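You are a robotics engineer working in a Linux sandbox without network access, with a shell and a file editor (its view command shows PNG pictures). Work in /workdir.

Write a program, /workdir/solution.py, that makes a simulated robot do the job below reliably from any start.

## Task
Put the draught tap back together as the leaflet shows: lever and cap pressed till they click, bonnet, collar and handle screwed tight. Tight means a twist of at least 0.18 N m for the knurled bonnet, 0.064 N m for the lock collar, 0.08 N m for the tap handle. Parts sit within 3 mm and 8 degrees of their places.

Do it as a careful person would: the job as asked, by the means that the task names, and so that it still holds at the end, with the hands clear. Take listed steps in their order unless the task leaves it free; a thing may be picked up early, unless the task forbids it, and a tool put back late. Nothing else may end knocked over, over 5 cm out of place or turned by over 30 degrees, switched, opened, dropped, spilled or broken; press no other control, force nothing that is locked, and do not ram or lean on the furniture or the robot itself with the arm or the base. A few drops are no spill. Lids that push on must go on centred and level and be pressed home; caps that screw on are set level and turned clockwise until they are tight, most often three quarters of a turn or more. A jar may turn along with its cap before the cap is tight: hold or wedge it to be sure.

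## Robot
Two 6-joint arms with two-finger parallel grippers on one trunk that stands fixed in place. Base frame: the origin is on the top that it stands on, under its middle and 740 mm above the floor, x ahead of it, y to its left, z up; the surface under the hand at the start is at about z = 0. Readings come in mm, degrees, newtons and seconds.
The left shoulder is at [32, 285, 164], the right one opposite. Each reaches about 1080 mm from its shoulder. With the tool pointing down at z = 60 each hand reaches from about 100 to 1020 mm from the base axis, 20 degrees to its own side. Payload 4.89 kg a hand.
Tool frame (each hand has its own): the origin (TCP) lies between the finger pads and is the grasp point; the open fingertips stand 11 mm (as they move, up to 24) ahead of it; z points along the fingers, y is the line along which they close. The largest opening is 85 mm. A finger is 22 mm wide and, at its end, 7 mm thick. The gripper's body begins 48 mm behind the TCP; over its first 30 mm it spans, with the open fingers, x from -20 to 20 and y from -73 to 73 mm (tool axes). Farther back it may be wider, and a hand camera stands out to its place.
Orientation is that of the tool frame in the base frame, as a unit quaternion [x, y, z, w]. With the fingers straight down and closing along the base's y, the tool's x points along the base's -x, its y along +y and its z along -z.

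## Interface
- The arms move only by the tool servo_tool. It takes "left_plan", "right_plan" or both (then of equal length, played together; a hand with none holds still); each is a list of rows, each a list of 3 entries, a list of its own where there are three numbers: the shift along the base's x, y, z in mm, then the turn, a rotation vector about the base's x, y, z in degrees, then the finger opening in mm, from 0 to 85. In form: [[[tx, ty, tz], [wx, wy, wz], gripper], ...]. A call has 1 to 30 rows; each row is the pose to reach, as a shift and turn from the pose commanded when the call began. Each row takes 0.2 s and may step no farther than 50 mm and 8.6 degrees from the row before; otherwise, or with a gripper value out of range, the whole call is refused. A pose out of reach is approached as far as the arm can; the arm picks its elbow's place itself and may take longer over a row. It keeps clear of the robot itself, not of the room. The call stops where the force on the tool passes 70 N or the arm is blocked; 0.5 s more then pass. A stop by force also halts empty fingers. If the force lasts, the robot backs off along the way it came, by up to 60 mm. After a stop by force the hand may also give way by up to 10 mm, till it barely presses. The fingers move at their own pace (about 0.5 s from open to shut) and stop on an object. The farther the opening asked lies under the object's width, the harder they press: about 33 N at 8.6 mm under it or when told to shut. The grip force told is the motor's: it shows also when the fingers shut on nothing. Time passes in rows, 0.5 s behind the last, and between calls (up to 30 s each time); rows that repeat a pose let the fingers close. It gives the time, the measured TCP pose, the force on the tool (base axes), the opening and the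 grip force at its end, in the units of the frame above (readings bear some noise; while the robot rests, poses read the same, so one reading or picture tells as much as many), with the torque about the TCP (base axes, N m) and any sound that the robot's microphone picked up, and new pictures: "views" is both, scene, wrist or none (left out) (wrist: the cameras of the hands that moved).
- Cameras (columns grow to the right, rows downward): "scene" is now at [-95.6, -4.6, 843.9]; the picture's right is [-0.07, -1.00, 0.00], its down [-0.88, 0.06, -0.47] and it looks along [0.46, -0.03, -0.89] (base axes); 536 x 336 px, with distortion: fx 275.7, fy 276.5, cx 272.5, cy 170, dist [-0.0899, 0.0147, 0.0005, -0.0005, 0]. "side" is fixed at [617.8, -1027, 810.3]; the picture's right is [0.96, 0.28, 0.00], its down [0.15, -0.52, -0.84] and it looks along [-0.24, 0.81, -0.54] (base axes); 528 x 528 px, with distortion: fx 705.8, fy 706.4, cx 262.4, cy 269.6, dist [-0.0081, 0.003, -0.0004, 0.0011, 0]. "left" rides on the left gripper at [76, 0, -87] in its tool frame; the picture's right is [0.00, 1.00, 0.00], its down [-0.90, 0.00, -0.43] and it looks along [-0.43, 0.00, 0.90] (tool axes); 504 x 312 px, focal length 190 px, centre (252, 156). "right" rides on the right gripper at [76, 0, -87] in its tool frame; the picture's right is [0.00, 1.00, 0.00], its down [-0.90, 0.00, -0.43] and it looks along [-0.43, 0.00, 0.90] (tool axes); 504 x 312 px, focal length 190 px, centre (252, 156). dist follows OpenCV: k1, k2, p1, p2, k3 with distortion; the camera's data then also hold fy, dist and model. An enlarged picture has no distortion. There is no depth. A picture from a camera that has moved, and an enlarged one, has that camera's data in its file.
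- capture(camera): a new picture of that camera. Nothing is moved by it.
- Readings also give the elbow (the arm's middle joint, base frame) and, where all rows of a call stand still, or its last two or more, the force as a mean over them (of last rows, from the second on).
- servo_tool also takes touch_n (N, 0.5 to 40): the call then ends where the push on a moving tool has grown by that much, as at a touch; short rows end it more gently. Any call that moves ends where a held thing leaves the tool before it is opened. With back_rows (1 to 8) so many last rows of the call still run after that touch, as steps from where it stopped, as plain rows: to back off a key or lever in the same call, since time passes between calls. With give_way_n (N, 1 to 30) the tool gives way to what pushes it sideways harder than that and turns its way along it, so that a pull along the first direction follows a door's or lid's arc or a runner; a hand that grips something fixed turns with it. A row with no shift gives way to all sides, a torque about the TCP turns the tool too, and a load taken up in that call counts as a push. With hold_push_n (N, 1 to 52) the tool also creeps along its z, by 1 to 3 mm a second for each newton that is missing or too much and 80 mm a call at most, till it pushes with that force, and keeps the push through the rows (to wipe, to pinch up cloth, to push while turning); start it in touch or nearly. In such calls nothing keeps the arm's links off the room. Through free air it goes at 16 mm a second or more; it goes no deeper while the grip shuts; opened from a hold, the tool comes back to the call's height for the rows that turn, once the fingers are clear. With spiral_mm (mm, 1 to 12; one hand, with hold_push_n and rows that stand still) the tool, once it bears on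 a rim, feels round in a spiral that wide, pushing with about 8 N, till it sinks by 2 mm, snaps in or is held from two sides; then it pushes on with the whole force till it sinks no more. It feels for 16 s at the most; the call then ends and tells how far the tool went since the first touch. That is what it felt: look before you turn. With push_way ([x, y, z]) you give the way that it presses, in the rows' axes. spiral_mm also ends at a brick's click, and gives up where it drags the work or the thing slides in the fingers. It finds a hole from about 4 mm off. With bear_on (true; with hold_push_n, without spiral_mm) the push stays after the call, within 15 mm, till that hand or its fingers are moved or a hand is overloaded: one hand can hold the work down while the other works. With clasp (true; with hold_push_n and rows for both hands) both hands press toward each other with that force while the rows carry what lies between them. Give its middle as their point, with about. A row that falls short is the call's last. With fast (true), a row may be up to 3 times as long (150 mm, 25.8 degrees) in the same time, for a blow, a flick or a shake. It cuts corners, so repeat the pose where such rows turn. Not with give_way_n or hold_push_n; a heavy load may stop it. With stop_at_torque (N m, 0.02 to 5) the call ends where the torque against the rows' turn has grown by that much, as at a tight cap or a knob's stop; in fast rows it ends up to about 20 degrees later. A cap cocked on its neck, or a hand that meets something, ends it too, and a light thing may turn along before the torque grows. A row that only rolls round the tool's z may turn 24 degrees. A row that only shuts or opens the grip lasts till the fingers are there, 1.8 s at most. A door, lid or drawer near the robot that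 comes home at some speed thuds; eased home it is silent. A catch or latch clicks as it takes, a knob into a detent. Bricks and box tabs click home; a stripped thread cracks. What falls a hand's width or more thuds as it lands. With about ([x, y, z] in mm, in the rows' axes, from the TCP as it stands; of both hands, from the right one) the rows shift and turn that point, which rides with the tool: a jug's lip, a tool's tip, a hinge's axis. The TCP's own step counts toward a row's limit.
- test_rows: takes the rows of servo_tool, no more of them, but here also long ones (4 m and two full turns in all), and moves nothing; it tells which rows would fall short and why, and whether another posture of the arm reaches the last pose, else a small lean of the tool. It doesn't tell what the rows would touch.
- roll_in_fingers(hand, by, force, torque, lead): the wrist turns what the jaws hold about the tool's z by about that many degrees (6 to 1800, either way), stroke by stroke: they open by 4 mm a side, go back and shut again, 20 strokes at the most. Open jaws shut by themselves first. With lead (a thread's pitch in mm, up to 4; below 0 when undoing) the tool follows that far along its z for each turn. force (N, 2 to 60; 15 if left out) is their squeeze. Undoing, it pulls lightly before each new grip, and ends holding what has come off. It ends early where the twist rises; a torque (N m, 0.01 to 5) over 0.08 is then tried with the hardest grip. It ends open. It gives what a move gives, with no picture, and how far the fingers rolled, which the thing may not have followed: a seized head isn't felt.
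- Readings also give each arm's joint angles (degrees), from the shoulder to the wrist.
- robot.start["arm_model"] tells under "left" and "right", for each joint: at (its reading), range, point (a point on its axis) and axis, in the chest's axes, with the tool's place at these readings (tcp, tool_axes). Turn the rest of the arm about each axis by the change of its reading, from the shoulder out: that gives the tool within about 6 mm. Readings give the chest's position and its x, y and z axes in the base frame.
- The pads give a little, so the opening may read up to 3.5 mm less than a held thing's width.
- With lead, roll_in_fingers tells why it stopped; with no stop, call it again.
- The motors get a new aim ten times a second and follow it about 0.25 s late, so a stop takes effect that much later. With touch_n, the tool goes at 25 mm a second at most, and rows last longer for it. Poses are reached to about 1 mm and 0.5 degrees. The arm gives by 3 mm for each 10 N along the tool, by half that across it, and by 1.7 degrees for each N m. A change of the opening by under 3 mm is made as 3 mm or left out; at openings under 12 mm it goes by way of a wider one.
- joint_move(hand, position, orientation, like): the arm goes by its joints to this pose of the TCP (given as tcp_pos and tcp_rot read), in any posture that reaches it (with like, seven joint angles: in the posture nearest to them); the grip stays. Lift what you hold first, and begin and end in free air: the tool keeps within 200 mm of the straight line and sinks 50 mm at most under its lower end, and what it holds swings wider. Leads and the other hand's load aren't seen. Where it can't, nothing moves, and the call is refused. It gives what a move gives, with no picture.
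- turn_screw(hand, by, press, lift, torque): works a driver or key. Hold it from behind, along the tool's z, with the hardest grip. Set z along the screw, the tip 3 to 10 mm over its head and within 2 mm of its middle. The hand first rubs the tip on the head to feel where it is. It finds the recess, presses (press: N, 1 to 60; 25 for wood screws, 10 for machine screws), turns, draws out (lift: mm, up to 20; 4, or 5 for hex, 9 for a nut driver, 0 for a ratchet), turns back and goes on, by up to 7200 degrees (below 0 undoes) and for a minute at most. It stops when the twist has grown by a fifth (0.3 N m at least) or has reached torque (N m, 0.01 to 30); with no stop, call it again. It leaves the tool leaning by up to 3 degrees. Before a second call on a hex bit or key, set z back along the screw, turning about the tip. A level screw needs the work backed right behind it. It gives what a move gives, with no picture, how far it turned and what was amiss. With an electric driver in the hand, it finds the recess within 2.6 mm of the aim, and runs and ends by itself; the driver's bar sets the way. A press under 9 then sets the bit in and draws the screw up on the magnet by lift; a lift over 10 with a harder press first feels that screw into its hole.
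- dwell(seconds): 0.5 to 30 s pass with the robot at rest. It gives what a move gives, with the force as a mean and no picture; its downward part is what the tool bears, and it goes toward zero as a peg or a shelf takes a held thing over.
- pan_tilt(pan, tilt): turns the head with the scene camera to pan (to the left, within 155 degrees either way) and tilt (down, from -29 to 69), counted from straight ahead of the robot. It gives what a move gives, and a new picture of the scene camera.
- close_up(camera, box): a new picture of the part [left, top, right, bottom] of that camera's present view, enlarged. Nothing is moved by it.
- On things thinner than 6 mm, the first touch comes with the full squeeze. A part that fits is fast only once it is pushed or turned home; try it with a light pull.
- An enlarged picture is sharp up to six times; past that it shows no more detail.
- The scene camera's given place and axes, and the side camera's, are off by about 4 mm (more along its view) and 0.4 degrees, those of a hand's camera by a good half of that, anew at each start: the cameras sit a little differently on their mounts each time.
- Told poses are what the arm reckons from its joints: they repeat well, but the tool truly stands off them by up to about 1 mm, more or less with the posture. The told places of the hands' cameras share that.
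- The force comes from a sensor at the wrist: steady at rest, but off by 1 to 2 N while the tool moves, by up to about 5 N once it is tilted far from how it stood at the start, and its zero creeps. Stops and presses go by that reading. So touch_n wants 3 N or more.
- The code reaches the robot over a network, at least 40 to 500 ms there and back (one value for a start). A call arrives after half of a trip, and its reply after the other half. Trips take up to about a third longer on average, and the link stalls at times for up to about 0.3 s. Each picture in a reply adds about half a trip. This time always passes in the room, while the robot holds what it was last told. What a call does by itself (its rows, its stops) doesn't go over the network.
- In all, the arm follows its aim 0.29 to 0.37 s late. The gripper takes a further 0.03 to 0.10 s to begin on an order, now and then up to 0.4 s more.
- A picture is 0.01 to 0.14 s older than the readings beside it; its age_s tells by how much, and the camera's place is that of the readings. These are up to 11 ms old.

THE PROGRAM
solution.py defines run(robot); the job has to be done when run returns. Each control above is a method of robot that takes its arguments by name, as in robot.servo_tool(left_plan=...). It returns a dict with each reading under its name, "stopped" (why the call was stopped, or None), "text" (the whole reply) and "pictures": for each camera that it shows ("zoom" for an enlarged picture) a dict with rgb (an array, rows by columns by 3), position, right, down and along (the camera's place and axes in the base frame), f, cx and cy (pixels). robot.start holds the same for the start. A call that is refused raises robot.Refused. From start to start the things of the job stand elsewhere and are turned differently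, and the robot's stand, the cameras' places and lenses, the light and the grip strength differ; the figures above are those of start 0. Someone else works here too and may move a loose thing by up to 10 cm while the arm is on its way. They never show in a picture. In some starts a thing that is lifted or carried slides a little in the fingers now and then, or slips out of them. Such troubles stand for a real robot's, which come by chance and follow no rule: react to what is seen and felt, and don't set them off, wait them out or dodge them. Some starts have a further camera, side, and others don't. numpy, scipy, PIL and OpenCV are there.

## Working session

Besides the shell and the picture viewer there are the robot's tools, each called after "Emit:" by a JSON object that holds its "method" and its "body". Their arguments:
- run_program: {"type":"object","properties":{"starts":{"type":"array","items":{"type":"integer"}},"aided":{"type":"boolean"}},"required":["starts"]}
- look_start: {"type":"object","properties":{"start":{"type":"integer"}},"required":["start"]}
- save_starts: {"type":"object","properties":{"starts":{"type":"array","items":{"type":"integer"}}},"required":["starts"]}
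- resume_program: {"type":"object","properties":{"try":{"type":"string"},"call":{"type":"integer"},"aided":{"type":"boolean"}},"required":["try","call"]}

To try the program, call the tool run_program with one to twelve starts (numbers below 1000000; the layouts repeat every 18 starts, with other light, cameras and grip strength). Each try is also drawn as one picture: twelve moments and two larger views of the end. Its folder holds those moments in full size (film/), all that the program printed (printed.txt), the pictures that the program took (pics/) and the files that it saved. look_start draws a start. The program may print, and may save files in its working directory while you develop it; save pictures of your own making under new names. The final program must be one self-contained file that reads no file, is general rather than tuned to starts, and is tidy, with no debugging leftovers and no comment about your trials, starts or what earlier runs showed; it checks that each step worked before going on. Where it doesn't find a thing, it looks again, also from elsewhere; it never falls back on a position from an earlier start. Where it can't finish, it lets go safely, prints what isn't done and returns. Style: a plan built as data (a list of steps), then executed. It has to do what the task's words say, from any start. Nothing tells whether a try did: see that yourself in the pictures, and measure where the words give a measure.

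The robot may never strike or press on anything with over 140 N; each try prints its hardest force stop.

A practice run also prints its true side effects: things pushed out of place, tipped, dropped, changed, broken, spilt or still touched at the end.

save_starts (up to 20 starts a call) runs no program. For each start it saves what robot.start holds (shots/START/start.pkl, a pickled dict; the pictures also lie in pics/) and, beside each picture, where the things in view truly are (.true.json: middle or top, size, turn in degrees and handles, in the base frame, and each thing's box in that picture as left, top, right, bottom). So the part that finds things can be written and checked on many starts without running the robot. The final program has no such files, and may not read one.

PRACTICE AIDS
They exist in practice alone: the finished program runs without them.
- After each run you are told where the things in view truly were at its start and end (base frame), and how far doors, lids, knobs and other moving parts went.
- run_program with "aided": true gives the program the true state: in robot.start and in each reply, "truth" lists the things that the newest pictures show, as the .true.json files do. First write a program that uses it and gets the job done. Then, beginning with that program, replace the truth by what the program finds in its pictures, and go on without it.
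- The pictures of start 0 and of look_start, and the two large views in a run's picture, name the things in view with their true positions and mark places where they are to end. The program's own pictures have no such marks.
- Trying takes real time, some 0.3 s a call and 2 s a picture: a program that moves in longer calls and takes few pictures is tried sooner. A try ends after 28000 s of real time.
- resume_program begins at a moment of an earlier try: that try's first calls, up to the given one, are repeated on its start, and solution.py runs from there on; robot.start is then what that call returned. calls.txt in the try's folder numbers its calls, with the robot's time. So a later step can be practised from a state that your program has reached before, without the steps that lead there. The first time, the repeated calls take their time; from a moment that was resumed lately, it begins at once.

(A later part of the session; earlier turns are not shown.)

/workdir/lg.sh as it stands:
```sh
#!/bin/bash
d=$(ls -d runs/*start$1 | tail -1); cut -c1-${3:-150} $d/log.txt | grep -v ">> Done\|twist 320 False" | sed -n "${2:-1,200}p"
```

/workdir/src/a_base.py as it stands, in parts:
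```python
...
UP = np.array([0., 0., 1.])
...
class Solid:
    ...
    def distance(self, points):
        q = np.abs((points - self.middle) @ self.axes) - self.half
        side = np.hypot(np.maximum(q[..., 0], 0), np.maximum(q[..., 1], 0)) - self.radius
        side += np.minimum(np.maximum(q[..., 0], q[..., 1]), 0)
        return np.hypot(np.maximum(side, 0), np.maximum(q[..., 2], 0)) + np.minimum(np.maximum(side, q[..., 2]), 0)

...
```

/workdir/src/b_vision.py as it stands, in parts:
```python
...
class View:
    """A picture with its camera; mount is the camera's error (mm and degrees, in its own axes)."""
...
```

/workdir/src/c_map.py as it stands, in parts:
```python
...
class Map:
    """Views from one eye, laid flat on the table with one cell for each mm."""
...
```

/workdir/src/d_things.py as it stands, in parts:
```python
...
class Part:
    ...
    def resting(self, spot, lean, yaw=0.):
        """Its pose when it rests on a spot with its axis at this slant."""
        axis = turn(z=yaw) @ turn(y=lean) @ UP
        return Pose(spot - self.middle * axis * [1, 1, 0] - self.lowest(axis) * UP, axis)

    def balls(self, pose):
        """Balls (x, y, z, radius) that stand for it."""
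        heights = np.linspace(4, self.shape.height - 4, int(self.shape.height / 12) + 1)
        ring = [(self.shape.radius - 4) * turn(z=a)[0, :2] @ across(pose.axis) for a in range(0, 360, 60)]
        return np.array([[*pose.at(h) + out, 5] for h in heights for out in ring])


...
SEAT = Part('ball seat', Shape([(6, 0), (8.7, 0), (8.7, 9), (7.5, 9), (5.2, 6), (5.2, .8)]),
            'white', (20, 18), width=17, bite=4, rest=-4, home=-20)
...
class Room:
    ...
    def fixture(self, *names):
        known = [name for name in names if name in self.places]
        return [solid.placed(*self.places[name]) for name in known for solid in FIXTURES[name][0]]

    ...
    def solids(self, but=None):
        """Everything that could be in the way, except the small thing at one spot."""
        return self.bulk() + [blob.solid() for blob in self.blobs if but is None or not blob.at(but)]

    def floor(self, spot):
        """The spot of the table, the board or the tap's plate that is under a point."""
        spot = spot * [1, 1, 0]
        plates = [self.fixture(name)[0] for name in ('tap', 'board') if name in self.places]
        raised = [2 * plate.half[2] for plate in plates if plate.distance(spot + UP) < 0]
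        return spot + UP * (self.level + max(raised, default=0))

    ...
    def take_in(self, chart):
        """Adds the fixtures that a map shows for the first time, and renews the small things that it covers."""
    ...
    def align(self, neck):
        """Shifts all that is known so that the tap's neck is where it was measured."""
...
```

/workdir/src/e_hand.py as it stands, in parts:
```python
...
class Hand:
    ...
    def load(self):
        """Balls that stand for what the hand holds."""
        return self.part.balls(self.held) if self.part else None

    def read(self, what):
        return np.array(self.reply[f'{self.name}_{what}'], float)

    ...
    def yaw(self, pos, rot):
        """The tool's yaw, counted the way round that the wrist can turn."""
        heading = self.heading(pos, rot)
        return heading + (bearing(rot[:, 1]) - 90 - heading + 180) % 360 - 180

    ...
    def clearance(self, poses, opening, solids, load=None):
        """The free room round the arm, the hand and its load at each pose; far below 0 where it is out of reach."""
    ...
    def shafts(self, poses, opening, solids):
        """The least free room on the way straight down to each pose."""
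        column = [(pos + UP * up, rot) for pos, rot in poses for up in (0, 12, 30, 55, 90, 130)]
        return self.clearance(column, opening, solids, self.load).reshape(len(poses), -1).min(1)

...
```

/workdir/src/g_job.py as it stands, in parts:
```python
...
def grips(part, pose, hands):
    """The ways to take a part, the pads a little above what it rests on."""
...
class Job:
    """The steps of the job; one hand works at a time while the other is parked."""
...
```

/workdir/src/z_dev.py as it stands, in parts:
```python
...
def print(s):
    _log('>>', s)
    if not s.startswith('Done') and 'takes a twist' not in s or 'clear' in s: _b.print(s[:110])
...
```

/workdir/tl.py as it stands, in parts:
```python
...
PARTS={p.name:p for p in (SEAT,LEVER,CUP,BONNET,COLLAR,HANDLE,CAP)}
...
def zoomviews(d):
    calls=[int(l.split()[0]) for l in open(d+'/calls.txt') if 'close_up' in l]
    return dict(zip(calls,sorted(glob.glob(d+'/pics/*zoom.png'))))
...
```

Emit:
{"method": "run_program", "body": {"starts": [249,250,251,252,253,254,255,256,257,258,259,260]}}

```text
start 249: the program ran to its end; ended at 613 s after 353 calls; force stops 0; side effects: none; picture: runs/063_start249/film.png
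truly, at the start (base frame, mm): ball seat middle [370.0, 54.0, 5.0], turned -28.0 degrees; bearing cup middle [243.0, 68.0, 5.0], turned -21.0 degrees; ball lever middle [222.0, 132.0, 6.0], turned -152.0 degrees; knurled bonnet middle [47.0, 97.0, 9.0], turned -170.0 degrees; lock collar middle [372.0, 167.0, 5.0], turned 63.0 degrees; tap handle middle [290.0, -250.0, 58.0], turned -82.0 degrees; handle cap middle [140.0, -44.0, 10.0], turned -99.0 degrees; tap leaflet middle [537.0, 62.0, 133.0], turned -93.0 degrees
truly, at the end (base frame, mm): ball seat middle [225.0, -30.0, 104.0], turned -30.0 degrees; bearing cup middle [225.0, -30.0, 119.0], turned -36.0 degrees; ball lever middle [225.0, -30.0, 122.0], turned 45.0 degrees; knurled bonnet middle [225.0, -30.0, 118.0], turned -105.0 degrees; lock collar middle [225.0, -30.0, 134.0], turned -11.0 degrees; tap handle middle [225.0, -30.0, 186.0], turned -19.0 degrees; handle cap middle [225.0, -30.0, 236.0], turned -96.0 degrees
Done: find the tap.
Done: measure the neck with the left hand.
Done: measure the neck with the right hand.
Done: drop in the ball seat.
Done: press in the ball lever.
Done: put on the bearing cup.
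bonnet: it takes a twist of 0.26 N m
Done: screw on the bonnet.
lock collar: it takes a twist of 0.19 N m
Done: screw on the lock collar.
handle: it takes a twist of 0.29 N m
Done: screw on the handle.
Done: press on the cap.
Done: move the hands clear.

start 250: the program ran to its end; ended at 750 s after 427 calls; force stops 0; side effects: none; picture: runs/063_start250/film.png
truly, at the start (base frame, mm): ball seat middle [272.0, 210.0, 5.0], turned 16.0 degrees; bearing cup middle [423.0, -155.0, 5.0], turned -108.0 degrees; ball lever middle [183.0, -1.0, 6.0], turned 39.0 degrees; knurled bonnet middle [164.0, 195.0, 9.0], turned 62.0 degrees; lock collar middle [214.0, 414.0, 5.0], turned 174.0 degrees; tap handle middle [242.0, -152.0, 58.0], turned -92.0 degrees; handle cap middle [347.0, 22.0, 10.0], turned 23.0 degrees; tap leaflet middle [535.0, 127.0, 133.0], turned -85.0 degrees; drying board middle [244.0, -117.0, 14.0], turned -92.0 degrees
truly, at the end (base frame, mm): ball seat middle [225.0, 70.0, 103.0], turned -2.0 degrees; bearing cup middle [225.0, 70.0, 119.0], turned -141.0 degrees; ball lever middle [225.0, 70.0, 122.0], turned 178.0 degrees; knurled bonnet middle [225.0, 70.0, 118.0], turned 169.0 degrees; lock collar middle [225.0, 70.0, 134.0], turned -176.0 degrees; tap handle middle [225.0, 70.0, 186.0], turned -36.0 degrees; handle cap middle [225.0, 70.0, 236.0], turned 42.0 degrees; tap leaflet middle [535.0, 127.0, 133.0], turned -85.0 degrees
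Done: find the tap.
Done: measure the neck with the left hand.
Done: measure the neck with the right hand.
Done: drop in the ball seat.
Done: press in the ball lever.
Done: put on the bearing cup.
bonnet: it slipped out of the fingers; looking for it
bonnet: it takes a twist of 0.30 N m
Done: screw on the bonnet.
lock collar: it takes a twist of 0.17 N m
Done: screw on the lock collar.
handle: it takes a twist of 0.19 N m
Done: screw on the handle.
cap: the cap is no longer as it was seen; looking again
Done: press on the cap.
Done: move the hands clear.

start 251: the program ran to its end; ended at 683 s after 371 calls; force stops 0; side effects: none; picture: runs/063_start251/film.png
truly, at the start (base frame, mm): ball seat middle [107.0, -2.0, 5.0], turned 156.0 degrees; bearing cup middle [390.0, -151.0, 5.0], turned -157.0 degrees; ball lever middle [475.0, -319.0, 6.0], turned -118.0 degrees; knurled bonnet middle [462.0, -86.0, 9.0], turned 11.0 degrees; lock collar middle [325.0, 22.0, 5.0], turned -34.0 degrees; tap handle middle [359.0, -368.0, 58.0], turned -62.0 degrees; handle cap middle [326.0, -195.0, 10.0], turned -103.0 degrees; tap leaflet middle [635.0, -61.0, 133.0], turned -90.0 degrees; drying board middle [343.0, -337.0, 14.0], turned -62.0 degrees
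truly, at the end (base frame, mm): ball seat middle [325.0, -80.0, 104.0], turned 154.0 degrees; bearing cup middle [325.0, -80.0, 119.0], turned 177.0 degrees; ball lever middle [325.0, -80.0, 122.0], turned -98.0 degrees; knurled bonnet middle [325.0, -80.0, 118.0], turned 125.0 degrees; lock collar middle [325.0, -80.0, 134.0], turned 30.0 degrees; tap handle middle [325.0, -80.0, 186.0], turned 11.0 degrees; handle cap middle [325.0, -80.0, 236.0], turned -99.0 degrees; drying board middle [343.0, -337.0, 14.0], turned -62.0 degrees
Done: find the tap.
Done: measure the neck with the left hand.
Done: measure the neck with the right hand.
ball seat: the ball seat is no longer as it was seen; looking again
Done: drop in the ball seat.
Done: press in the ball lever.
Done: put on the bearing cup.
bonnet: it takes a twist of 0.28 N m
Done: screw on the bonnet.
lock collar: it takes a twist of 0.13 N m
Done: screw on the lock collar.
handle: it takes a twist of 0.22 N m
Done: screw on the handle.
Done: press on the cap.
Done: move the hands clear.

start 252: the program ran to its end; ended at 868 s after 419 calls; force stops 0; side effects: none; picture: runs/063_start252/film.png
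truly, at the start (base frame, mm): ball seat middle [161.0, 24.0, 5.0], turned -77.0 degrees; bearing cup middle [277.0, -256.0, 5.0], turned -169.0 degrees; ball lever middle [352.0, -132.0, 6.0], turned -60.0 degrees; knurled bonnet middle [400.0, 40.0, 9.0], turned -94.0 degrees; lock collar middle [475.0, 87.0, 5.0], turned -102.0 degrees; tap handle middle [525.0, -263.0, 58.0], turned -52.0 degrees; handle cap middle [157.0, -164.0, 10.0], turned -43.0 degrees; tap leaflet middle [618.0, 79.0, 133.0], turned -95.0 degrees; drying board middle [503.0, -235.0, 14.0], turned -52.0 degrees
truly, at the end (base frame, mm): ball seat middle [325.0, -30.0, 103.0], turned -122.0 degrees; bearing cup middle [325.0, -30.0, 119.0], turned 153.0 degrees; ball lever middle [325.0, -30.0, 122.0], turned 113.0 degrees; knurled bonnet middle [325.0, -30.0, 118.0], turned 79.0 degrees; lock collar middle [325.0, -30.0, 134.0], turned -171.0 degrees; tap handle middle [325.0, -30.0, 186.0], turned 15.0 degrees; handle cap middle [325.0, -30.0, 236.0], turned -49.0 degrees; drying board middle [503.0, -235.0, 14.0], turned -52.0 degrees
Done: find the tap.
Done: measure the neck with the left hand.
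Done: measure the neck with the right hand.
ball seat: the ball seat is no longer as it was seen; looking again
ball seat: it slipped out of the fingers; looking for it
Done: drop in the ball seat.
ball lever: it slipped out of the fingers; looking for it
Done: press in the ball lever.
Done: put on the bearing cup.
bonnet: it takes a twist of 0.25 N m
Done: screw on the bonnet.
lock collar: it takes a twist of 0.15 N m
Done: screw on the lock collar.
handle: it takes a twist of 0.27 N m
Done: screw on the handle.
Done: press on the cap.
Done: move the hands clear.

start 253: the program ran to its end; ended at 660 s after 367 calls; force stops 0; side effects: none; picture: runs/063_start253/film.png
truly, at the start (base frame, mm): ball seat middle [196.0, 116.0, 5.0], turned 62.0 degrees; bearing cup middle [184.0, -139.0, 5.0], turned 170.0 degrees; ball lever middle [361.0, -133.0, 16.0], turned 177.0 degrees; knurled bonnet middle [163.0, 219.0, 9.0], turned -81.0 degrees; lock collar middle [292.0, 168.0, 5.0], turned -37.0 degrees; tap handle middle [324.0, -164.0, 58.0], turned -115.0 degrees; handle cap middle [388.0, 78.0, 10.0], turned 176.0 degrees; tap leaflet middle [542.0, 116.0, 133.0], turned -90.0 degrees; drying board middle [339.0, -132.0, 14.0], turned -115.0 degrees
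truly, at the end (base frame, mm): ball seat middle [275.0, 70.0, 103.0], turned 67.0 degrees; bearing cup middle [275.0, 70.0, 119.0], turned 169.0 degrees; ball lever middle [275.0, 70.0, 122.0], turned 82.0 degrees; knurled bonnet middle [275.0, 70.0, 118.0], turned 106.0 degrees; lock collar middle [275.0, 70.0, 134.0], turned 99.0 degrees; tap handle middle [275.0, 70.0, 186.0], turned -64.0 degrees; handle cap middle [275.0, 70.0, 236.0], turned 171.0 degrees; tap leaflet middle [542.0, 116.0, 133.0], turned -90.0 degrees
Done: find the tap.
Done: measure the neck with the left hand.
Done: measure the neck with the right hand.
Done: drop in the ball seat.
Done: press in the ball lever.
Done: put on the bearing cup.
bonnet: it takes a twist of 0.23 N m
Done: screw on the bonnet.
lock collar: it takes a twist of 0.25 N m
Done: screw on the lock collar.
handle: it takes a twist of 0.27 N m
Done: screw on the handle.
Done: press on the cap.
Done: move the hands clear.

start 254: the program ran to its end; ended at 626 s after 337 calls; force stops 0; side effects: none; picture: runs/063_start254/film.png
truly, at the start (base frame, mm): ball seat middle [141.0, -116.0, 5.0], turned -34.0 degrees; bearing cup middle [262.0, -139.0, 5.0], turned -28.0 degrees; ball lever middle [204.0, -158.0, 6.0], turned -53.0 degrees; knurled bonnet middle [208.0, 43.0, 9.0], turned 18.0 degrees; lock collar middle [468.0, 68.0, 5.0], turned 57.0 degrees; tap handle middle [397.0, -290.0, 58.0], turned -102.0 degrees; handle cap middle [476.0, -39.0, 10.0], turned 35.0 degrees; tap leaflet middle [623.0, -149.0, 133.0], turned -87.0 degrees; drying board middle [404.0, -256.0, 14.0], turned -102.0 degrees
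truly, at the end (base frame, mm): ball seat middle [325.0, -30.0, 104.0], turned -59.0 degrees; bearing cup middle [325.0, -30.0, 119.0], turned -61.0 degrees; ball lever middle [325.0, -30.0, 122.0], turned 118.0 degrees; knurled bonnet middle [325.0, -30.0, 118.0], turned 125.0 degrees; lock collar middle [325.0, -30.0, 134.0], turned 48.0 degrees; tap handle middle [325.0, -30.0, 186.0], turned -33.0 degrees; handle cap middle [325.0, -30.0, 236.0], turned 29.0 degrees; drying board middle [404.0, -256.0, 14.0], turned -102.0 degrees; tap leaflet middle [623.0, -149.0, 133.0], turned -87.0 degrees
Done: find the tap.
Done: measure the neck with the left hand.
Done: measure the neck with the right hand.
Done: drop in the ball seat.
Done: press in the ball lever.
Done: put on the bearing cup.
bonnet: it takes a twist of 0.23 N m
Done: screw on the bonnet.
lock collar: it takes a twist of 0.13 N m
Done: screw on the lock collar.
handle: it takes a twist of 0.29 N m
Done: screw on the handle.
Done: press on the cap.
Done: move the hands clear.

start 255: the program ran to its end; ended at 708 s after 379 calls; force stops 0; side effects: none; picture: runs/063_start255/film.png
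truly, at the start (base frame, mm): ball seat middle [179.0, 209.0, 5.0], turned 141.0 degrees; bearing cup middle [188.0, -27.0, 5.0], turned -35.0 degrees; ball lever middle [264.0, 142.0, 6.0], turned -87.0 degrees; knurled bonnet middle [-30.0, 160.0, 9.0], turned 137.0 degrees; lock collar middle [324.0, 216.0, 5.0], turned -63.0 degrees; tap handle middle [214.0, -172.0, 58.0], turned -72.0 degrees; handle cap middle [49.0, -115.0, 10.0], turned -50.0 degrees; tap leaflet middle [524.0, 142.0, 133.0], turned -94.0 degrees
truly, at the end (base frame, mm): ball seat middle [225.0, 70.0, 103.0], turned 112.0 degrees; bearing cup middle [225.0, 70.0, 119.0], turned -66.0 degrees; ball lever middle [225.0, 70.0, 122.0], turned 34.0 degrees; knurled bonnet middle [225.0, 70.0, 118.0], turned 22.0 degrees; lock collar middle [225.0, 70.0, 134.0], turned -141.0 degrees; tap handle middle [225.0, 70.0, 186.0], turned -16.0 degrees; handle cap middle [225.0, 70.0, 236.0], turned -54.0 degrees; tap leaflet middle [524.0, 142.0, 133.0], turned -94.0 degrees
Done: find the tap.
Done: measure the neck with the left hand.
Done: measure the neck with the right hand.
Done: drop in the ball seat.
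Done: press in the ball lever.
Done: put on the bearing cup.
bonnet: it takes a twist of 0.30 N m
Done: screw on the bonnet.
lock collar: it takes a twist of 0.18 N m
Done: screw on the lock collar.
handle: it takes a twist of 0.18 N m
Done: screw on the handle.
Done: press on the cap.
Done: move the hands clear.

start 256: the program ran to its end; ended at 343 s after 198 calls; force stops 0; side effects: none; picture: runs/063_start256/film.png
truly, at the start (base frame, mm): ball seat middle [409.0, -15.0, 5.0], turned 137.0 degrees; bearing cup middle [451.0, -60.0, 5.0], turned 111.0 degrees; ball lever middle [419.0, 155.0, 6.0], turned 123.0 degrees; knurled bonnet middle [131.0, 135.0, 9.0], turned 56.0 degrees; lock collar middle [318.0, 186.0, 5.0], turned 80.0 degrees; tap handle middle [409.0, -197.0, 58.0], turned -100.0 degrees; handle cap middle [223.0, 62.0, 10.0], turned -129.0 degrees; tap leaflet middle [609.0, 48.0, 133.0], turned -80.0 degrees; drying board middle [415.0, -163.0, 14.0], turned -100.0 degrees
truly, at the end (base frame, mm): ball seat middle [409.0, -15.0, 5.0], turned 137.0 degrees; bearing cup middle [451.0, -60.0, 5.0], turned 111.0 degrees; ball lever middle [419.0, 155.0, 6.0], turned 123.0 degrees; knurled bonnet middle [131.0, 135.0, 9.0], turned 56.0 degrees; lock collar middle [318.0, 186.0, 5.0], turned 80.0 degrees; tap handle middle [409.0, -197.0, 58.0], turned -100.0 degrees; handle cap middle [223.0, 62.0, 10.0], turned -129.0 degrees
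Done: find the tap.
Done: measure the neck with the left hand.
Done: measure the neck with the right hand.
ball seat: no hand can get at the ball seat; looking again
ball seat: no hand can get at the ball seat; looking again
ball seat: no hand can get at the ball seat; looking again
ball seat: no hand can get at the ball seat; looking again
ball seat: no hand can get at the ball seat; looking again
ball seat: no hand can get at the ball seat; looking again
ball seat: no hand can get at the ball seat; looking again
ball seat: no hand can get at the ball seat; looking again
Stopped: the ball seat cannot be found within reach. Not done: drop in the ball seat; press in the ball lever; put on the bearing cup; screw on the bonnet; screw on the lock collar; screw on the handle; press on the cap; move the hands clear.

start 257: the program ran to its end; ended at 666 s after 373 calls; force stops 0; side effects: none; picture: runs/063_start257/film.png
truly, at the start (base frame, mm): ball seat middle [342.0, -112.0, 5.0], turned 93.0 degrees; bearing cup middle [297.0, -204.0, 5.0], turned -170.0 degrees; ball lever middle [245.0, -306.0, 6.0], turned -94.0 degrees; knurled bonnet middle [422.0, 303.0, 9.0], turned 134.0 degrees; lock collar middle [339.0, 351.0, 5.0], turned 175.0 degrees; tap handle middle [438.0, -173.0, 58.0], turned -86.0 degrees; handle cap middle [181.0, -59.0, 10.0], turned -97.0 degrees; tap leaflet middle [593.0, -17.0, 133.0], turned -89.0 degrees
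truly, at the end (base frame, mm): ball seat middle [325.0, 20.0, 104.0], turned 87.0 degrees; bearing cup middle [325.0, 20.0, 119.0], turned 165.0 degrees; ball lever middle [325.0, 20.0, 122.0], turned 140.0 degrees; knurled bonnet middle [325.0, 20.0, 118.0], turned 97.0 degrees; lock collar middle [325.0, 20.0, 134.0], turned 61.0 degrees; tap handle middle [325.0, 20.0, 186.0], turned -28.0 degrees; handle cap middle [325.0, 20.0, 236.0], turned -113.0 degrees
Done: find the tap.
Done: measure the neck with the left hand.
Done: measure the neck with the right hand.
ball seat: the ball seat is no longer as it was seen; looking again
Done: drop in the ball seat.
Done: press in the ball lever.
Done: put on the bearing cup.
bonnet: it takes a twist of 0.20 N m
Done: screw on the bonnet.
lock collar: it takes a twist of 0.16 N m
Done: screw on the lock collar.
handle: it takes a twist of 0.23 N m
Done: screw on the handle.
Done: press on the cap.
Done: move the hands clear.

start 258: the program ran to its end; ended at 778 s after 384 calls; force stops 0; side effects: none; picture: runs/063_start258/film.png
truly, at the start (base frame, mm): ball seat middle [475.0, 141.0, 5.0], turned -137.0 degrees; bearing cup middle [432.0, 97.0, 5.0], turned 75.0 degrees; ball lever middle [222.0, 24.0, 6.0], turned -26.0 degrees; knurled bonnet middle [270.0, 174.0, 9.0], turned -126.0 degrees; lock collar middle [170.0, -47.0, 5.0], turned -147.0 degrees; tap handle middle [365.0, -119.0, 58.0], turned -101.0 degrees; handle cap middle [324.0, 188.0, 10.0], turned 174.0 degrees; tap leaflet middle [630.0, -22.0, 133.0], turned -83.0 degrees; drying board middle [371.0, -85.0, 14.0], turned -101.0 degrees
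truly, at the end (base frame, mm): ball seat middle [325.0, 70.0, 104.0], turned -144.0 degrees; bearing cup middle [325.0, 70.0, 119.0], turned 47.0 degrees; ball lever middle [325.0, 70.0, 122.0], turned 16.0 degrees; knurled bonnet middle [325.0, 70.0, 118.0], turned 88.0 degrees; lock collar middle [325.0, 70.0, 134.0], turned -137.0 degrees; tap handle middle [325.0, 70.0, 186.0], turned -59.0 degrees; handle cap middle [325.0, 70.0, 236.0], turned 165.0 degrees
Done: find the tap.
Done: measure the neck with the left hand.
Done: measure the neck with the right hand.
Done: drop in the ball seat.
ball lever: it slipped out of the fingers; looking for it
Done: press in the ball lever.
Done: put on the bearing cup.
bonnet: it takes a twist of 0.24 N m
Done: screw on the bonnet.
lock collar: it takes a twist of 0.12 N m
Done: screw on the lock collar.
handle: it takes a twist of 0.35 N m
Done: screw on the handle.
Done: press on the cap.
Done: move the hands clear.

start 259: the program ran to its end; ended at 615 s after 355 calls; force stops 0; side effects: none; picture: runs/063_start259/film.png
truly, at the start (base frame, mm): ball seat middle [390.0, 223.0, 5.0], turned 80.0 degrees; bearing cup middle [435.0, -30.0, 5.0], turned 120.0 degrees; ball lever middle [175.0, -119.0, 6.0], turned -102.0 degrees; knurled bonnet middle [188.0, 50.0, 9.0], turned 158.0 degrees; lock collar middle [482.0, -15.0, 5.0], turned 84.0 degrees; tap handle middle [416.0, -209.0, 58.0], turned -87.0 degrees; handle cap middle [304.0, -186.0, 10.0], turned 33.0 degrees; tap leaflet middle [637.0, 20.0, 133.0], turned -98.0 degrees; drying board middle [415.0, -174.0, 14.0], turned -87.0 degrees
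truly, at the end (base frame, mm): ball seat middle [325.0, 20.0, 103.0], turned 65.0 degrees; bearing cup middle [325.0, 20.0, 119.0], turned 97.0 degrees; ball lever middle [325.0, 20.0, 122.0], turned 111.0 degrees; knurled bonnet middle [325.0, 20.0, 118.0], turned -10.0 degrees; lock collar middle [325.0, 20.0, 134.0], turned 93.0 degrees; tap handle middle [325.0, 20.0, 186.0], turned -32.0 degrees; handle cap middle [325.0, 20.0, 236.0], turned 32.0 degrees
Done: find the tap.
Done: measure the neck with the left hand.
Done: measure the neck with the right hand.
Done: drop in the ball seat.
Done: press in the ball lever.
Done: put on the bearing cup.
bonnet: the bonnet is no longer as it was seen; looking again
bonnet: it takes a twist of 0.36 N m
Done: screw on the bonnet.
lock collar: it takes a twist of 0.17 N m
Done: screw on the lock collar.
handle: it takes a twist of 0.37 N m
Done: screw on the handle.
Done: press on the cap.
Done: move the hands clear.

start 260: the program ran to its end; ended at 689 s after 331 calls; force stops 0; side effects: none; picture: runs/063_start260/film.png
truly, at the start (base frame, mm): ball seat middle [470.0, -95.0, 5.0], turned 111.0 degrees; bearing cup middle [480.0, -21.0, 5.0], turned 117.0 degrees; ball lever middle [197.0, -58.0, 6.0], turned -90.0 degrees; knurled bonnet middle [332.0, -120.0, 9.0], turned 11.0 degrees; lock collar middle [235.0, 28.0, 5.0], turned 13.0 degrees; tap handle middle [392.0, -276.0, 58.0], turned -123.0 degrees; handle cap middle [312.0, -256.0, 10.0], turned -100.0 degrees; tap leaflet middle [613.0, 58.0, 133.0], turned -90.0 degrees; drying board middle [411.0, -247.0, 14.0], turned -123.0 degrees
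truly, at the end (base frame, mm): ball seat middle [325.0, -30.0, 104.0], turned 109.0 degrees; bearing cup middle [325.0, -30.0, 119.0], turned 85.0 degrees; ball lever middle [325.0, -30.0, 122.0], turned -31.0 degrees; knurled bonnet middle [325.0, -30.0, 118.0], turned -110.0 degrees; lock collar middle [325.0, -30.0, 134.0], turned -63.0 degrees; tap handle middle [325.0, -30.0, 186.0], turned 5.0 degrees; handle cap middle [325.0, -30.0, 236.0], turned -105.0 degrees; drying board middle [411.0, -247.0, 14.0], turned -123.0 degrees
Done: find the tap.
Done: measure the neck with the left hand.
Done: measure the neck with the right hand.
Done: drop in the ball seat.
Done: press in the ball lever.
Done: put on the bearing cup.
bonnet: it takes a twist of 0.37 N m
Done: screw on the bonnet.
lock collar: it takes a twist of 0.17 N m
Done: screw on the lock collar.
handle: it takes a twist of 0.31 N m
Done: screw on the handle.
Done: press on the cap.
Done: move the hands clear.
```

```bash
cd /workdir && cat t59.py | head -40; cat t60.py; cat tl.py; ./lg.sh 238 1,9 220; ls runs/063_start256/pics | head -40
```

```text
exec(open("tl.py").read())
st=pickle.load(open('shots/201/start.pkl','rb'))
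class R:
    start=st
    class Refused(Exception): pass
    def test_rows(s,**k): return {'text':''}
job=Job(R()); d='runs/056_start57'; L,M,N=run_info(d); z=zoomviews(d); c=sorted(z)
job.room.take_in(Map([View(load(z[k])) for k in c[:4]])); job.room.align(N['right'])
h=job.hands['left']; part=LEVER; mid=np.array([264,142.,5]); rough=part.resting(np.r_[mid[:2],0],97,-179)
ops=job.rank(grips(part,rough,job.hands.values()),mid)
for o in ops[:8]:
    h=o.hand; col=[(o.pos+UP*u,o.rot) for u in (0,12,30,55,90)]
    print(h.name,o.cost,o.pos.round(1),'yaw %.0f'%h.yaw(o.pos,o.rot),'z',o.rot[:,2].round(2),o.gap,[ [round(float(h.clearance(col,o.gap,[s]).min()),1) for s in job.room.fixture(n)] for n in ('tap',)], round(h.shafts([(o.pos,o.rot)],o.gap,job.room.solids(mid))[0],1))
exec(open("tl.py").read())
d=sys.argv[1]; z=zoomviews(d); c=sorted(z)
m=Map([View(load(z[k])) for k in c[:4]]); room=Room(); room.take_in(m); print(room.places, m.far)
im=np.hstack([m.rgb[::-1,::-1,::-1], np.dstack([(m.foreign[::-1,::-1]*255).astype(np.uint8)]*3)])
cv2.imwrite('v/a.png',cv2.resize(im,None,fx=.55,fy=.55,interpolation=cv2.INTER_AREA))
import glob,re,sys,os,pickle,json
for f in 'a_base b_vision c_map d_things e_hand f_sight g_job'.split(): exec(open(f'src/{f}.py').read())
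from geo import load
np.set_printoptions(precision=2,suppress=True,linewidth=200)
PARTS={p.name:p for p in (SEAT,LEVER,CUP,BONNET,COLLAR,HANDLE,CAP)}
def nums(s): return [float(x) for x in re.findall(r'-?\d+\.?\d*',s)]
def logof(d): return open(d+'/log.txt' if os.path.exists(d+'/log.txt') else d+'/printed.txt').read().splitlines()
def zoomviews(d):
    calls=[int(l.split()[0]) for l in open(d+'/calls.txt') if 'close_up' in l]
    return dict(zip(calls,sorted(glob.glob(d+'/pics/*zoom.png'))))
def run_info(d):
    L=logof(d); M={l.split()[3]:np.array(nums(l.split('mount')[1])) for l in L if ' neck ' in l and 'mount' in l}
    N={l.split()[3]:np.array(nums(l.split('mount')[0].split(l.split()[3])[1])) for l in L if ' neck ' in l and 'mount' in l}
    return L,M,N
[9 t6] survey {'leaflet': (array([526.5,  28.5]), np.int64(10)), 'tap': (array([328.5,  14.5]), np.int64(0)), 'board': (array([ 420.5, -167.5]), np.int64(81))} 7
[31 t49] neck left [324.75  19.74 118.8 ] mount [ 0.97  1.72  1.    0.    0.03 -0.1 ]
[55 t84] neck right [324.45  20.03 118.9 ] mount [ 1.46 -2.29 -3.19 -0.34 -0.06  0.03]
[59 t95] pick_out ball seat [410.37 -19.47  -0.4 ] 28 mid [407.99 -15.41   5.91] slant 0.6 yaw 81 score 0.74
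[62 t102]    grip cost 1047 room 0.7
[63 t102] pin_down mid [408.46 -15.62   4.7 ] slant 0.0 yaw 179 score 0.70
[67 t108] took right yaw 0 lean 30 [-8.25  0.   27.01] F [-1.9 -0.6 -0.5] Tz -0.04 w 16.8 gf 41.9
[72 t118] put down [ 226.7 -119.9   57.7]
[75 t123] pick_out ball seat [ 220.26 -119.9    -0.4 ] 28 mid [ 219.49 -119.85    5.7 ] slant 1.1 yaw 71 score 0.73
000_left.json
000_left.png
000_right.json
000_right.png
000_scene.json
000_scene.png
000_side.json
000_side.png
006_scene.json
006_scene.png
007_zoom.json
007_zoom.png
008_zoom.json
008_zoom.png
009_zoom.json
009_zoom.png
010_zoom.json
010_zoom.png
015_zoom.json
015_zoom.png
020_zoom.json
020_zoom.png
024_zoom.json
024_zoom.png
028_zoom.json
028_zoom.png
031_zoom.json
031_zoom.png
035_zoom.json
035_zoom.png
048_zoom.json
048_zoom.png
051_zoom.json
051_zoom.png
055_zoom.json
055_zoom.png
058_zoom.json
058_zoom.png
062_zoom.json
062_zoom.png
```

```bash
cd /workdir && for d in runs/*_start*; do s=${d##*start}; if [ $((s % 18)) -eq 4 ] && [ -f $d/log.txt ]; then echo $d; grep -m1 survey $d/log.txt | cut -c1-200; grep -A4 -m1 "pick_out ball seat" $d/log.txt | grep "grip cost\|took" | cut -c1-120; fi; done
cat > t65.py <<'EOF'
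exec(open("tl.py").read())
st=pickle.load(open('shots/201/start.pkl','rb'))
class R:
    start=st
    class Refused(Exception): pass
    def test_rows(s,**k): return {'text':''}
for d in ('runs/063_start256','runs/061_start238'):
    job=Job(R()); z=zoomviews(d); c=sorted(z)
    job.room.take_in(Map([View(load(z[k])) for k in c[:4]])); job.room.align(np.array([325,20,118.8]))
    print(d, job.room.places, [(b.spot.round(),round(b.length),round(b.width)) for b in job.room.blobs])
    part=SEAT; mid=np.array([408.7,-15.3,4.5]); rough=part.resting(np.r_[mid[:2],0],0,0)
    ops=grips(part,rough,job.hands.values()); solids=job.room.solids(mid)
    res=[]
    for o in ops:
        res.append((o.hand.shafts([(o.pos,o.rot)],o.gap,solids)[0],o))
    res.sort(key=lambda r:-r[0])
    for r,o in res[:5]+[x for x in res if x[1].cost<1000][:4]:
        h=o.hand; col=[(o.pos+UP*u,o.rot) for u in (0,12,30,55,90,130)]
        print(h.name,round(o.cost),o.pos.round(1),'yaw %.0f'%h.yaw(o.pos,o.rot),'z',o.rot[:,2].round(2),o.gap,{n:[round(float(h.clearance(col,o.gap,[s]).min()),1) for s in job.room.fixture(n)] for n in ('tap','leaflet')}, round(r,1))
EOF
python t65.py
```

```text
runs/032_start40
[9 t6] survey {'leaflet': (array([512.5,  26.5]), np.float64(10.0)), 'tap': (array([318.5,  16.5]), np.float64(0.0)), 'board': (array([ 410.5, -165.5]), np.float64(80.0))} 7
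[67 t99] took right yaw 0 lean 30 [-7.16  0.   27.73] F [-0.1  0.2  0.2] Tz 0.03 w 16.8 gf 26.7
runs/046_start94
[9 t6] survey {'leaflet': (array([518.5,  28.5]), np.float64(10.0)), 'tap': (array([324.5,  16.5]), np.float64(0.0)), 'board': (array([ 414.5, -167.5]), np.float64(80.0))} 7
[70 t104] took right yaw 0 lean 30 [-8.63  0.   26.77] F [ 1.1  1.6 -2.7] Tz 0.06 w 16.8 gf 29.9
runs/048_start112
[9 t8] survey {'leaflet': (array([518.5,  30.5]), np.float64(10.0)), 'tap': (array([322.5,  16.5]), np.float64(0.0)), 'board': (array([ 414.5, -167.5]), np.float64(80.0))} 8
[67 t112] took right yaw 0 lean 30 [-8.39  0.   26.93] F [-0.5  2.   0.6] Tz 0.13 w 16.7 gf 40.0
runs/057_start220
[9 t7] survey {'leaflet': (array([518.5,  36.5]), np.float64(10.0)), 'tap': (array([324.5,  24.5]), np.float64(0.0)), 'board': (array([ 416.5, -157.5]), np.float64(81.0))} 7
[62 t97]    grip cost 1047 room 1.0
[67 t103] took right yaw 0 lean 30 [-8.92  0.   26.51] F [-1.7  0.4 -0.2] Tz 0.04 w 16.6 gf 33.7
runs/059_start220
[9 t7] survey {'leaflet': (array([518.5,  36.5]), np.float64(10.0)), 'tap': (array([324.5,  24.5]), np.float64(0.0)), 'board': (array([ 416.5, -157.5]), np.float64(81.0))} 7
[62 t97]    grip cost 1047 room 1.1
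[67 t103] took right yaw 0 lean 30 [-8.85  0.   26.77] F [-1.4  1.2 -0.1] Tz 0.11 w 16.6 gf 33.7
runs/061_start238
[9 t6] survey {'leaflet': (array([526.5,  28.5]), np.int64(10)), 'tap': (array([328.5,  14.5]), np.int64(0)), 'board': (array([ 420.5, -167.5]), np.int64(81))} 7
[62 t102]    grip cost 1047 room 0.7
[67 t108] took right yaw 0 lean 30 [-8.25  0.   27.01] F [-1.9 -0.6 -0.5] Tz -0.04 w 16.8 gf 41.9
runs/063_start256 {'leaflet': (array([523.,  36.,   0.]), np.int64(10)), 'tap': (array([325.,  20.,   0.]), np.int64(2)), 'board': (array([ 417., -162.,    0.]), np.int64(81))} [(array([129., 138.,   9.]), 27, 27), (array([221.,  63.,   9.]), 21, 21), (array([314., 188.,   9.]), 23, 21), (array([421., 159.,   9.]), 50, 10), (array([412., -18.,   9.]), 9, 9), (array([ 420., -201.,   64.]), 80, 31), (array([449., -59.,   9.]), 24, 20)]
left 1047 [414.9 -15.3  27.5] yaw 0 z [-0.5   0.   -0.87] 26 {'tap': [-0.4, 15.7, 25.0, 37.7, 37.7], 'leaflet': [37.7]} -0.4
right 1047 [414.9 -15.3  27.5] yaw 0 z [-0.5   0.   -0.87] 26 {'tap': [-0.4, 15.7, 25.0, 37.7, 37.7], 'leaflet': [37.7]} -0.4
left 1047 [414.9 -15.3  27.5] yaw -180 z [-0.5   0.   -0.87] 26 {'tap': [-0.4, 15.7, 25.0, 37.7, 37.7], 'leaflet': [8.1]} -0.4
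right 1047 [414.9 -15.3  27.5] yaw 180 z [-0.5   0.   -0.87] 26 {'tap': [-0.4, 15.7, 25.0, 37.7, 37.7], 'leaflet': [8.1]} -0.4
left 152 [415.5 -13.5  28. ] yaw 15 z [ 0.  0. -1.] 21 {'tap': [-0.7, 1.0, 9.5, 40.0, 16.3], 'leaflet': [44.2]} -0.7
left 152 [415.5 -13.5  28. ] yaw 15 z [ 0.  0. -1.] 21 {'tap': [-0.7, 1.0, 9.5, 40.0, 16.3], 'leaflet': [44.2]} -0.7
right 152 [415.5 -13.5  28. ] yaw 15 z [ 0.  0. -1.] 21 {'tap': [-0.7, 1.0, 9.5, 40.0, 16.3], 'leaflet': [44.2]} -0.7
left 52 [415.5 -13.5  28. ] yaw 15 z [ 0.  0. -1.] 26 {'tap': [-1.3, 1.0, 9.5, 40.0, 16.3], 'leaflet': [44.6]} -1.3
right 52 [415.5 -13.5  28. ] yaw 15 z [ 0.  0. -1.] 26 {'tap': [-1.3, 1.0, 9.5, 40.0, 16.3], 'leaflet': [44.6]} -1.3
runs/061_start238 {'leaflet': (array([523.,  34.,   0.]), np.int64(10)), 'tap': (array([325.,  20.,   0.]), np.int64(0)), 'board': (array([ 417., -162.,    0.]), np.int64(81))} [(array([131., 137.,   9.]), 27, 27), (array([223.,  63.,   9.]), 21, 21), (array([315., 186.,   9.]), 23, 22), (array([421., 156.,   9.]), 49, 10), (array([411., -19.,   9.]), 11, 7), (array([ 419., -201.,   64.]), 80, 31), (array([449., -60.,   9.]), 23, 20)]
left 1047 [414.9 -15.3  27.5] yaw 0 z [-0.5   0.   -0.87] 26 {'tap': [1.0, 16.4, 25.2, 37.7, 37.7], 'leaflet': [37.7]} 1.0
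right 1047 [414.9 -15.3  27.5] yaw 0 z [-0.5   0.   -0.87] 26 {'tap': [1.0, 16.4, 25.2, 37.7, 37.7], 'leaflet': [37.7]} 1.0
left 1047 [414.9 -15.3  27.5] yaw -180 z [-0.5   0.   -0.87] 26 {'tap': [1.0, 16.4, 25.2, 37.7, 37.7], 'leaflet': [7.9]} 1.0
right 1047 [414.9 -15.3  27.5] yaw 180 z [-0.5   0.   -0.87] 26 {'tap': [1.0, 16.4, 25.2, 37.7, 37.7], 'leaflet': [7.9]} 1.0
left 1147 [414.9 -15.3  27.5] yaw 0 z [-0.5   0.   -0.87] 21 {'tap': [0.7, 16.2, 25.5, 37.5, 37.5], 'leaflet': [37.5]} 0.7
left 152 [415.5 -13.5  28. ] yaw 15 z [ 0.  0. -1.] 21 {'tap': [0.1, 0.5, 9.1, 40.7, 16.3], 'leaflet': [44.2]} 0.1
right 152 [415.5 -13.5  28. ] yaw 15 z [ 0.  0. -1.] 21 {'tap': [0.1, 0.5, 9.1, 40.7, 16.3], 'leaflet': [44.2]} 0.1
left 52 [415.5 -13.5  28. ] yaw 15 z [ 0.  0. -1.] 26 {'tap': [-0.6, 0.5, 9.1, 40.7, 16.3], 'leaflet': [44.6]} -0.6
right 52 [415.5 -13.5  28. ] yaw 15 z [ 0.  0. -1.] 26 {'tap': [-0.6, 0.5, 9.1, 40.7, 16.3], 'leaflet': [44.6]} -0.6
```

```bash
cd /workdir && nproc && cat > t66.py <<'EOF'
# feasibility map of grips round the tap
import os; os.environ['OMP_NUM_THREADS']=os.environ['OPENBLAS_NUM_THREADS']='1'
exec(open("tl.py").read())
from multiprocessing import Pool
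st=pickle.load(open('shots/201/start.pkl','rb'))
class R:
    start=st
    class Refused(Exception): pass
    def test_rows(s,**k): return {'text':''}
job=Job(R()); T=np.array([325.,20,0]); job.room.places={'tap':(T,0),'leaflet':(np.array([523.,35,0]),10)}; job.room.far=740
name,lean,yaw=sys.argv[1],float(sys.argv[2]),float(sys.argv[3]); part=PARTS[name]
def one(xy):
    spot=job.room.floor(T+[*xy,0]); pose=part.resting(spot,lean,yaw)
    b=part.balls(pose); tap=job.room.fixture('tap')
    if min((s.distance(b[:,:3])-4).min() for s in (tap if spot[2]<1 else tap[1:]))<-.7: return None
    ops=grips(part,pose,[job.hands['right']]); solids=job.room.solids(); best=-99
    for gap in {o.gap for o in ops}:
        own=[o for o in ops if o.gap==gap]
        best=max(best,job.hands['right'].shafts([(o.pos,o.rot) for o in own],gap,solids).max())
    return best
xs=range(-70,121,6); ys=range(0,91,6)
with Pool() as p: r=p.map(one,[(x,y) for y in ys for x in xs])
r=np.array(r,dtype=object).reshape(len(ys),-1)
print(name,lean,yaw,'x from -70 to 116 step 6')
for y,row in zip(ys,r): print('%3d '%y+''.join(' ' if v is None else '#' if v<.3 else '+' if v<2 else '.' for v in row))
EOF
time python t66.py "ball seat" 0 0; python t66.py bonnet 0 0; python t66.py "ball lever" 97 0;  python t66.py "ball lever" 97 90
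```

```text
2
ball seat 0.0 0.0 x from -70 to 116 step 6
  0 .....+ ############   #+. ......
  6 .....# ############   #+. ......
 12 ....+# ############   #+. ......
 18 ....## ############   #+. ......
 24 ....+# ############   +.. ......
 30 .....# ..+++++++###   ... ......
 36 .....+ .........+++  .... ......
 42 .....+ .................. ......
 48 ...... .................. ......
 54 ......                    ......
 60 .......                  .......
 66 ................................
 72 ................................
 78 ................................
 84 ................................
 90 ................................
bonnet 0.0 0.0 x from -70 to 116 step 6
  0 .....  .+#########     +.  .....
  6 .....  ###########     +.  .....
 12 .....  ###########     +.  .....
 18 ....#  ###########     ..  .....
 24 ....#  +##########     ..  .....
 30 ....+  ...+++++###     ..  .....
 36 .....  ........##+     ..  .....
 42 .....  ............   ...  .....
 48 .....  ..................  .....
 54 .....                      .....
 60 .....                      .....
 66 .......                  .......
 72 ................................
 78 ................................
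 84 ................................
 90 ................................
ball lever 97.0 0.0 x from -70 to 116 step 6
  0 ..+    #########             ...
  6 .##    #########             ...
 12 +##    #########             ...
 18 .##    #########             ...
 24 ..#    #########             ...
 30 ...    #########             ...
 36 ...    ......###+........    ...
 42 ...    .......##+........    ...
 48 ...    ..................    ...
 54 ...                          ...
 60 ....                        ....
 66 ......+#################........
 72 ................................
 78 ................................
 84 ................................
 90 ................................
ball lever 97.0 90.0 x from -70 to 116 step 6
  0 .....# ############   #+. #.....
  6 .....# .........###   ##. #.....
 12 .....# ..........##   #+. #.....
 18 .....# ..........+#   #.. #.....
 24 ....+# ............   ... #.....
 30 ....+# ............   ... #.....
 36 ....+# ............   ... +.....
 42 .....+ ............   ... ......
 48 .....+ ............   ... ......
 54 ......                    ......
 60 ......                    ......
 66 ......                    ......
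 72 ......                    ......
 78 ................................
 84 ................................
 90 ................................
real	0m46.128s
user	1m5.660s
sys	0m2.333s
```

```bash
cd /workdir && python - <<'EOF'
import pickle
L=pickle.load(open('layouts.pkl','rb'))
print(type(L), len(L)); k=list(L)[0] if isinstance(L,dict) else 0; print(k, L[k])
EOF
ls shots | tr '\n' ' '; cat x_drop.py
```

```text
<class 'dict'> 18
0 ({'leaflet': (array([518.5,  84.5,   0. ]), np.float64(-5.0)), 'tap': (array([314.5, -31.5,   0. ]), np.float64(0.0)), 'board': (array([ 492.5, -237.5,    0. ]), np.float64(128.0))}, {'ball seat': {'name': 'ball seat', 'centre': [161.0, 24.0, 5.0], 'size': [17.0, 17.0, 9.0], 'yaw': -77.0, 'tilt': 0, 'foot_top_z': [0.0, 9.0]}, 'bearing cup': {'name': 'bearing cup', 'centre': [277.0, -256.0, 5.0], 'size': [17.0, 17.0, 9.0], 'yaw': -169.0, 'tilt': 0, 'foot_top_z': [0.0, 9.0]}, 'ball lever': {'name': 'ball lever', 'centre': [352.0, -132.0, 6.0], 'size': [15.0, 15.0, 48.0], 'yaw': -60.0, 'tilt': 97, 'foot_top_z': [-6.0, 18.0], 'box': [91, 0, 106, 26]}, 'knurled bonnet': {'name': 'knurled bonnet', 'centre': [400.0, 40.0, 9.0], 'size': [30.0, 30.0, 18.0], 'yaw': -94.0, 'tilt': 0, 'foot_top_z': [0.0, 18.0], 'box': [177, 30, 193, 47]}, 'lock collar': {'name': 'lock collar', 'centre': [475.0, 87.0, 5.0], 'size': [20.0, 20.0, 9.0], 'yaw': -102.0, 'tilt': 0, 'foot_top_z': [0.0, 9.0], 'box': [205, 71, 215, 81]}, 'tap handle': {'name': 'tap handle', 'centre': [525.0, -263.0, 58.0], 'size': [24.0, 24.0, 96.0], 'yaw': -52.0, 'tilt': 0, 'foot_top_z': [10.0, 106.0], 'box': [26, 95, 73, 112]}, 'handle cap': {'name': 'handle cap', 'centre': [157.0, -164.0, 10.0], 'size': [24.0, 24.0, 19.0], 'yaw': -43.0, 'tilt': 0, 'foot_top_z': [0.0, 19.0]}, 'tap leaflet':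 {'name': 'tap leaflet', 'centre': [618.0, 79.0, 133.0], 'size': [420.0, 193.0, 265.0], 'yaw': -95.0, 'tilt': 0, 'foot_top_z': [0.0, 265.0], 'box': [44, 89, 313, 229]}, 'drying board': {'name': 'drying board', 'centre': [503.0, -235.0, 14.0], 'size': [140.0, 70.0, 27.0], 'yaw': -52.0, 'tilt': 0, 'foot_top_z': [0.0, 27.0], 'box': [49, 57, 108, 118]}})
0 1 10 11 12 13 14 15 16 17 2 201 3 4 5 6 7 8 9 
_fit = Job.fit
def _fit2(job, part, drive):
    rng = _S.setdefault('rng', np.random.default_rng(int(job.robot.start['right_tcp_pos'][0] * 10)))
    if part is not LEVER:
      with suppress(Slip):
        job.left_at = None
        job.fetch(part); hand = job.hand
        spots = np.array([(x, y, 0.) for x in range(160, 420, 30) for y in range(-320, 321, 40) if y * hand.side > -60 and np.hypot(x - 32, abs(y) - 285) > 300])
        room = np.min([s.distance(spots + 8 * UP) for s in job.room.solids()], axis=0)
        pitch = rng.choice([55, -55]); opts = [Option(-r, hand, s + UP * rng.uniform(70, 100), aim(y, pitch), hand.gap) for s, r in zip(spots, room) if r > 60 for y in range(0, 360, 45)]
        job.go_to(opts); hand.part = hand.held = None; hand.fingers(50); hand.shift(40 * UP)
        job.robot.dwell(seconds=3); job.robot.capture(camera=hand.name)
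        _log('dropped', part.name, pitch, hand.pos.round(), _truth(part)); _b.print('dropped', part.name, _truth(part) and _truth(part)[1])
        job.room.blobs.append(Blob(hand.pos * [1, 1, 0] + 9 * UP, 0, *part.looks, False, {t: float(t == part.tint) for t in ('blue', 'yellow', 'red', 'white', 'black')}))
    _fit(job, part, drive)
Job.fit = _fit2
```

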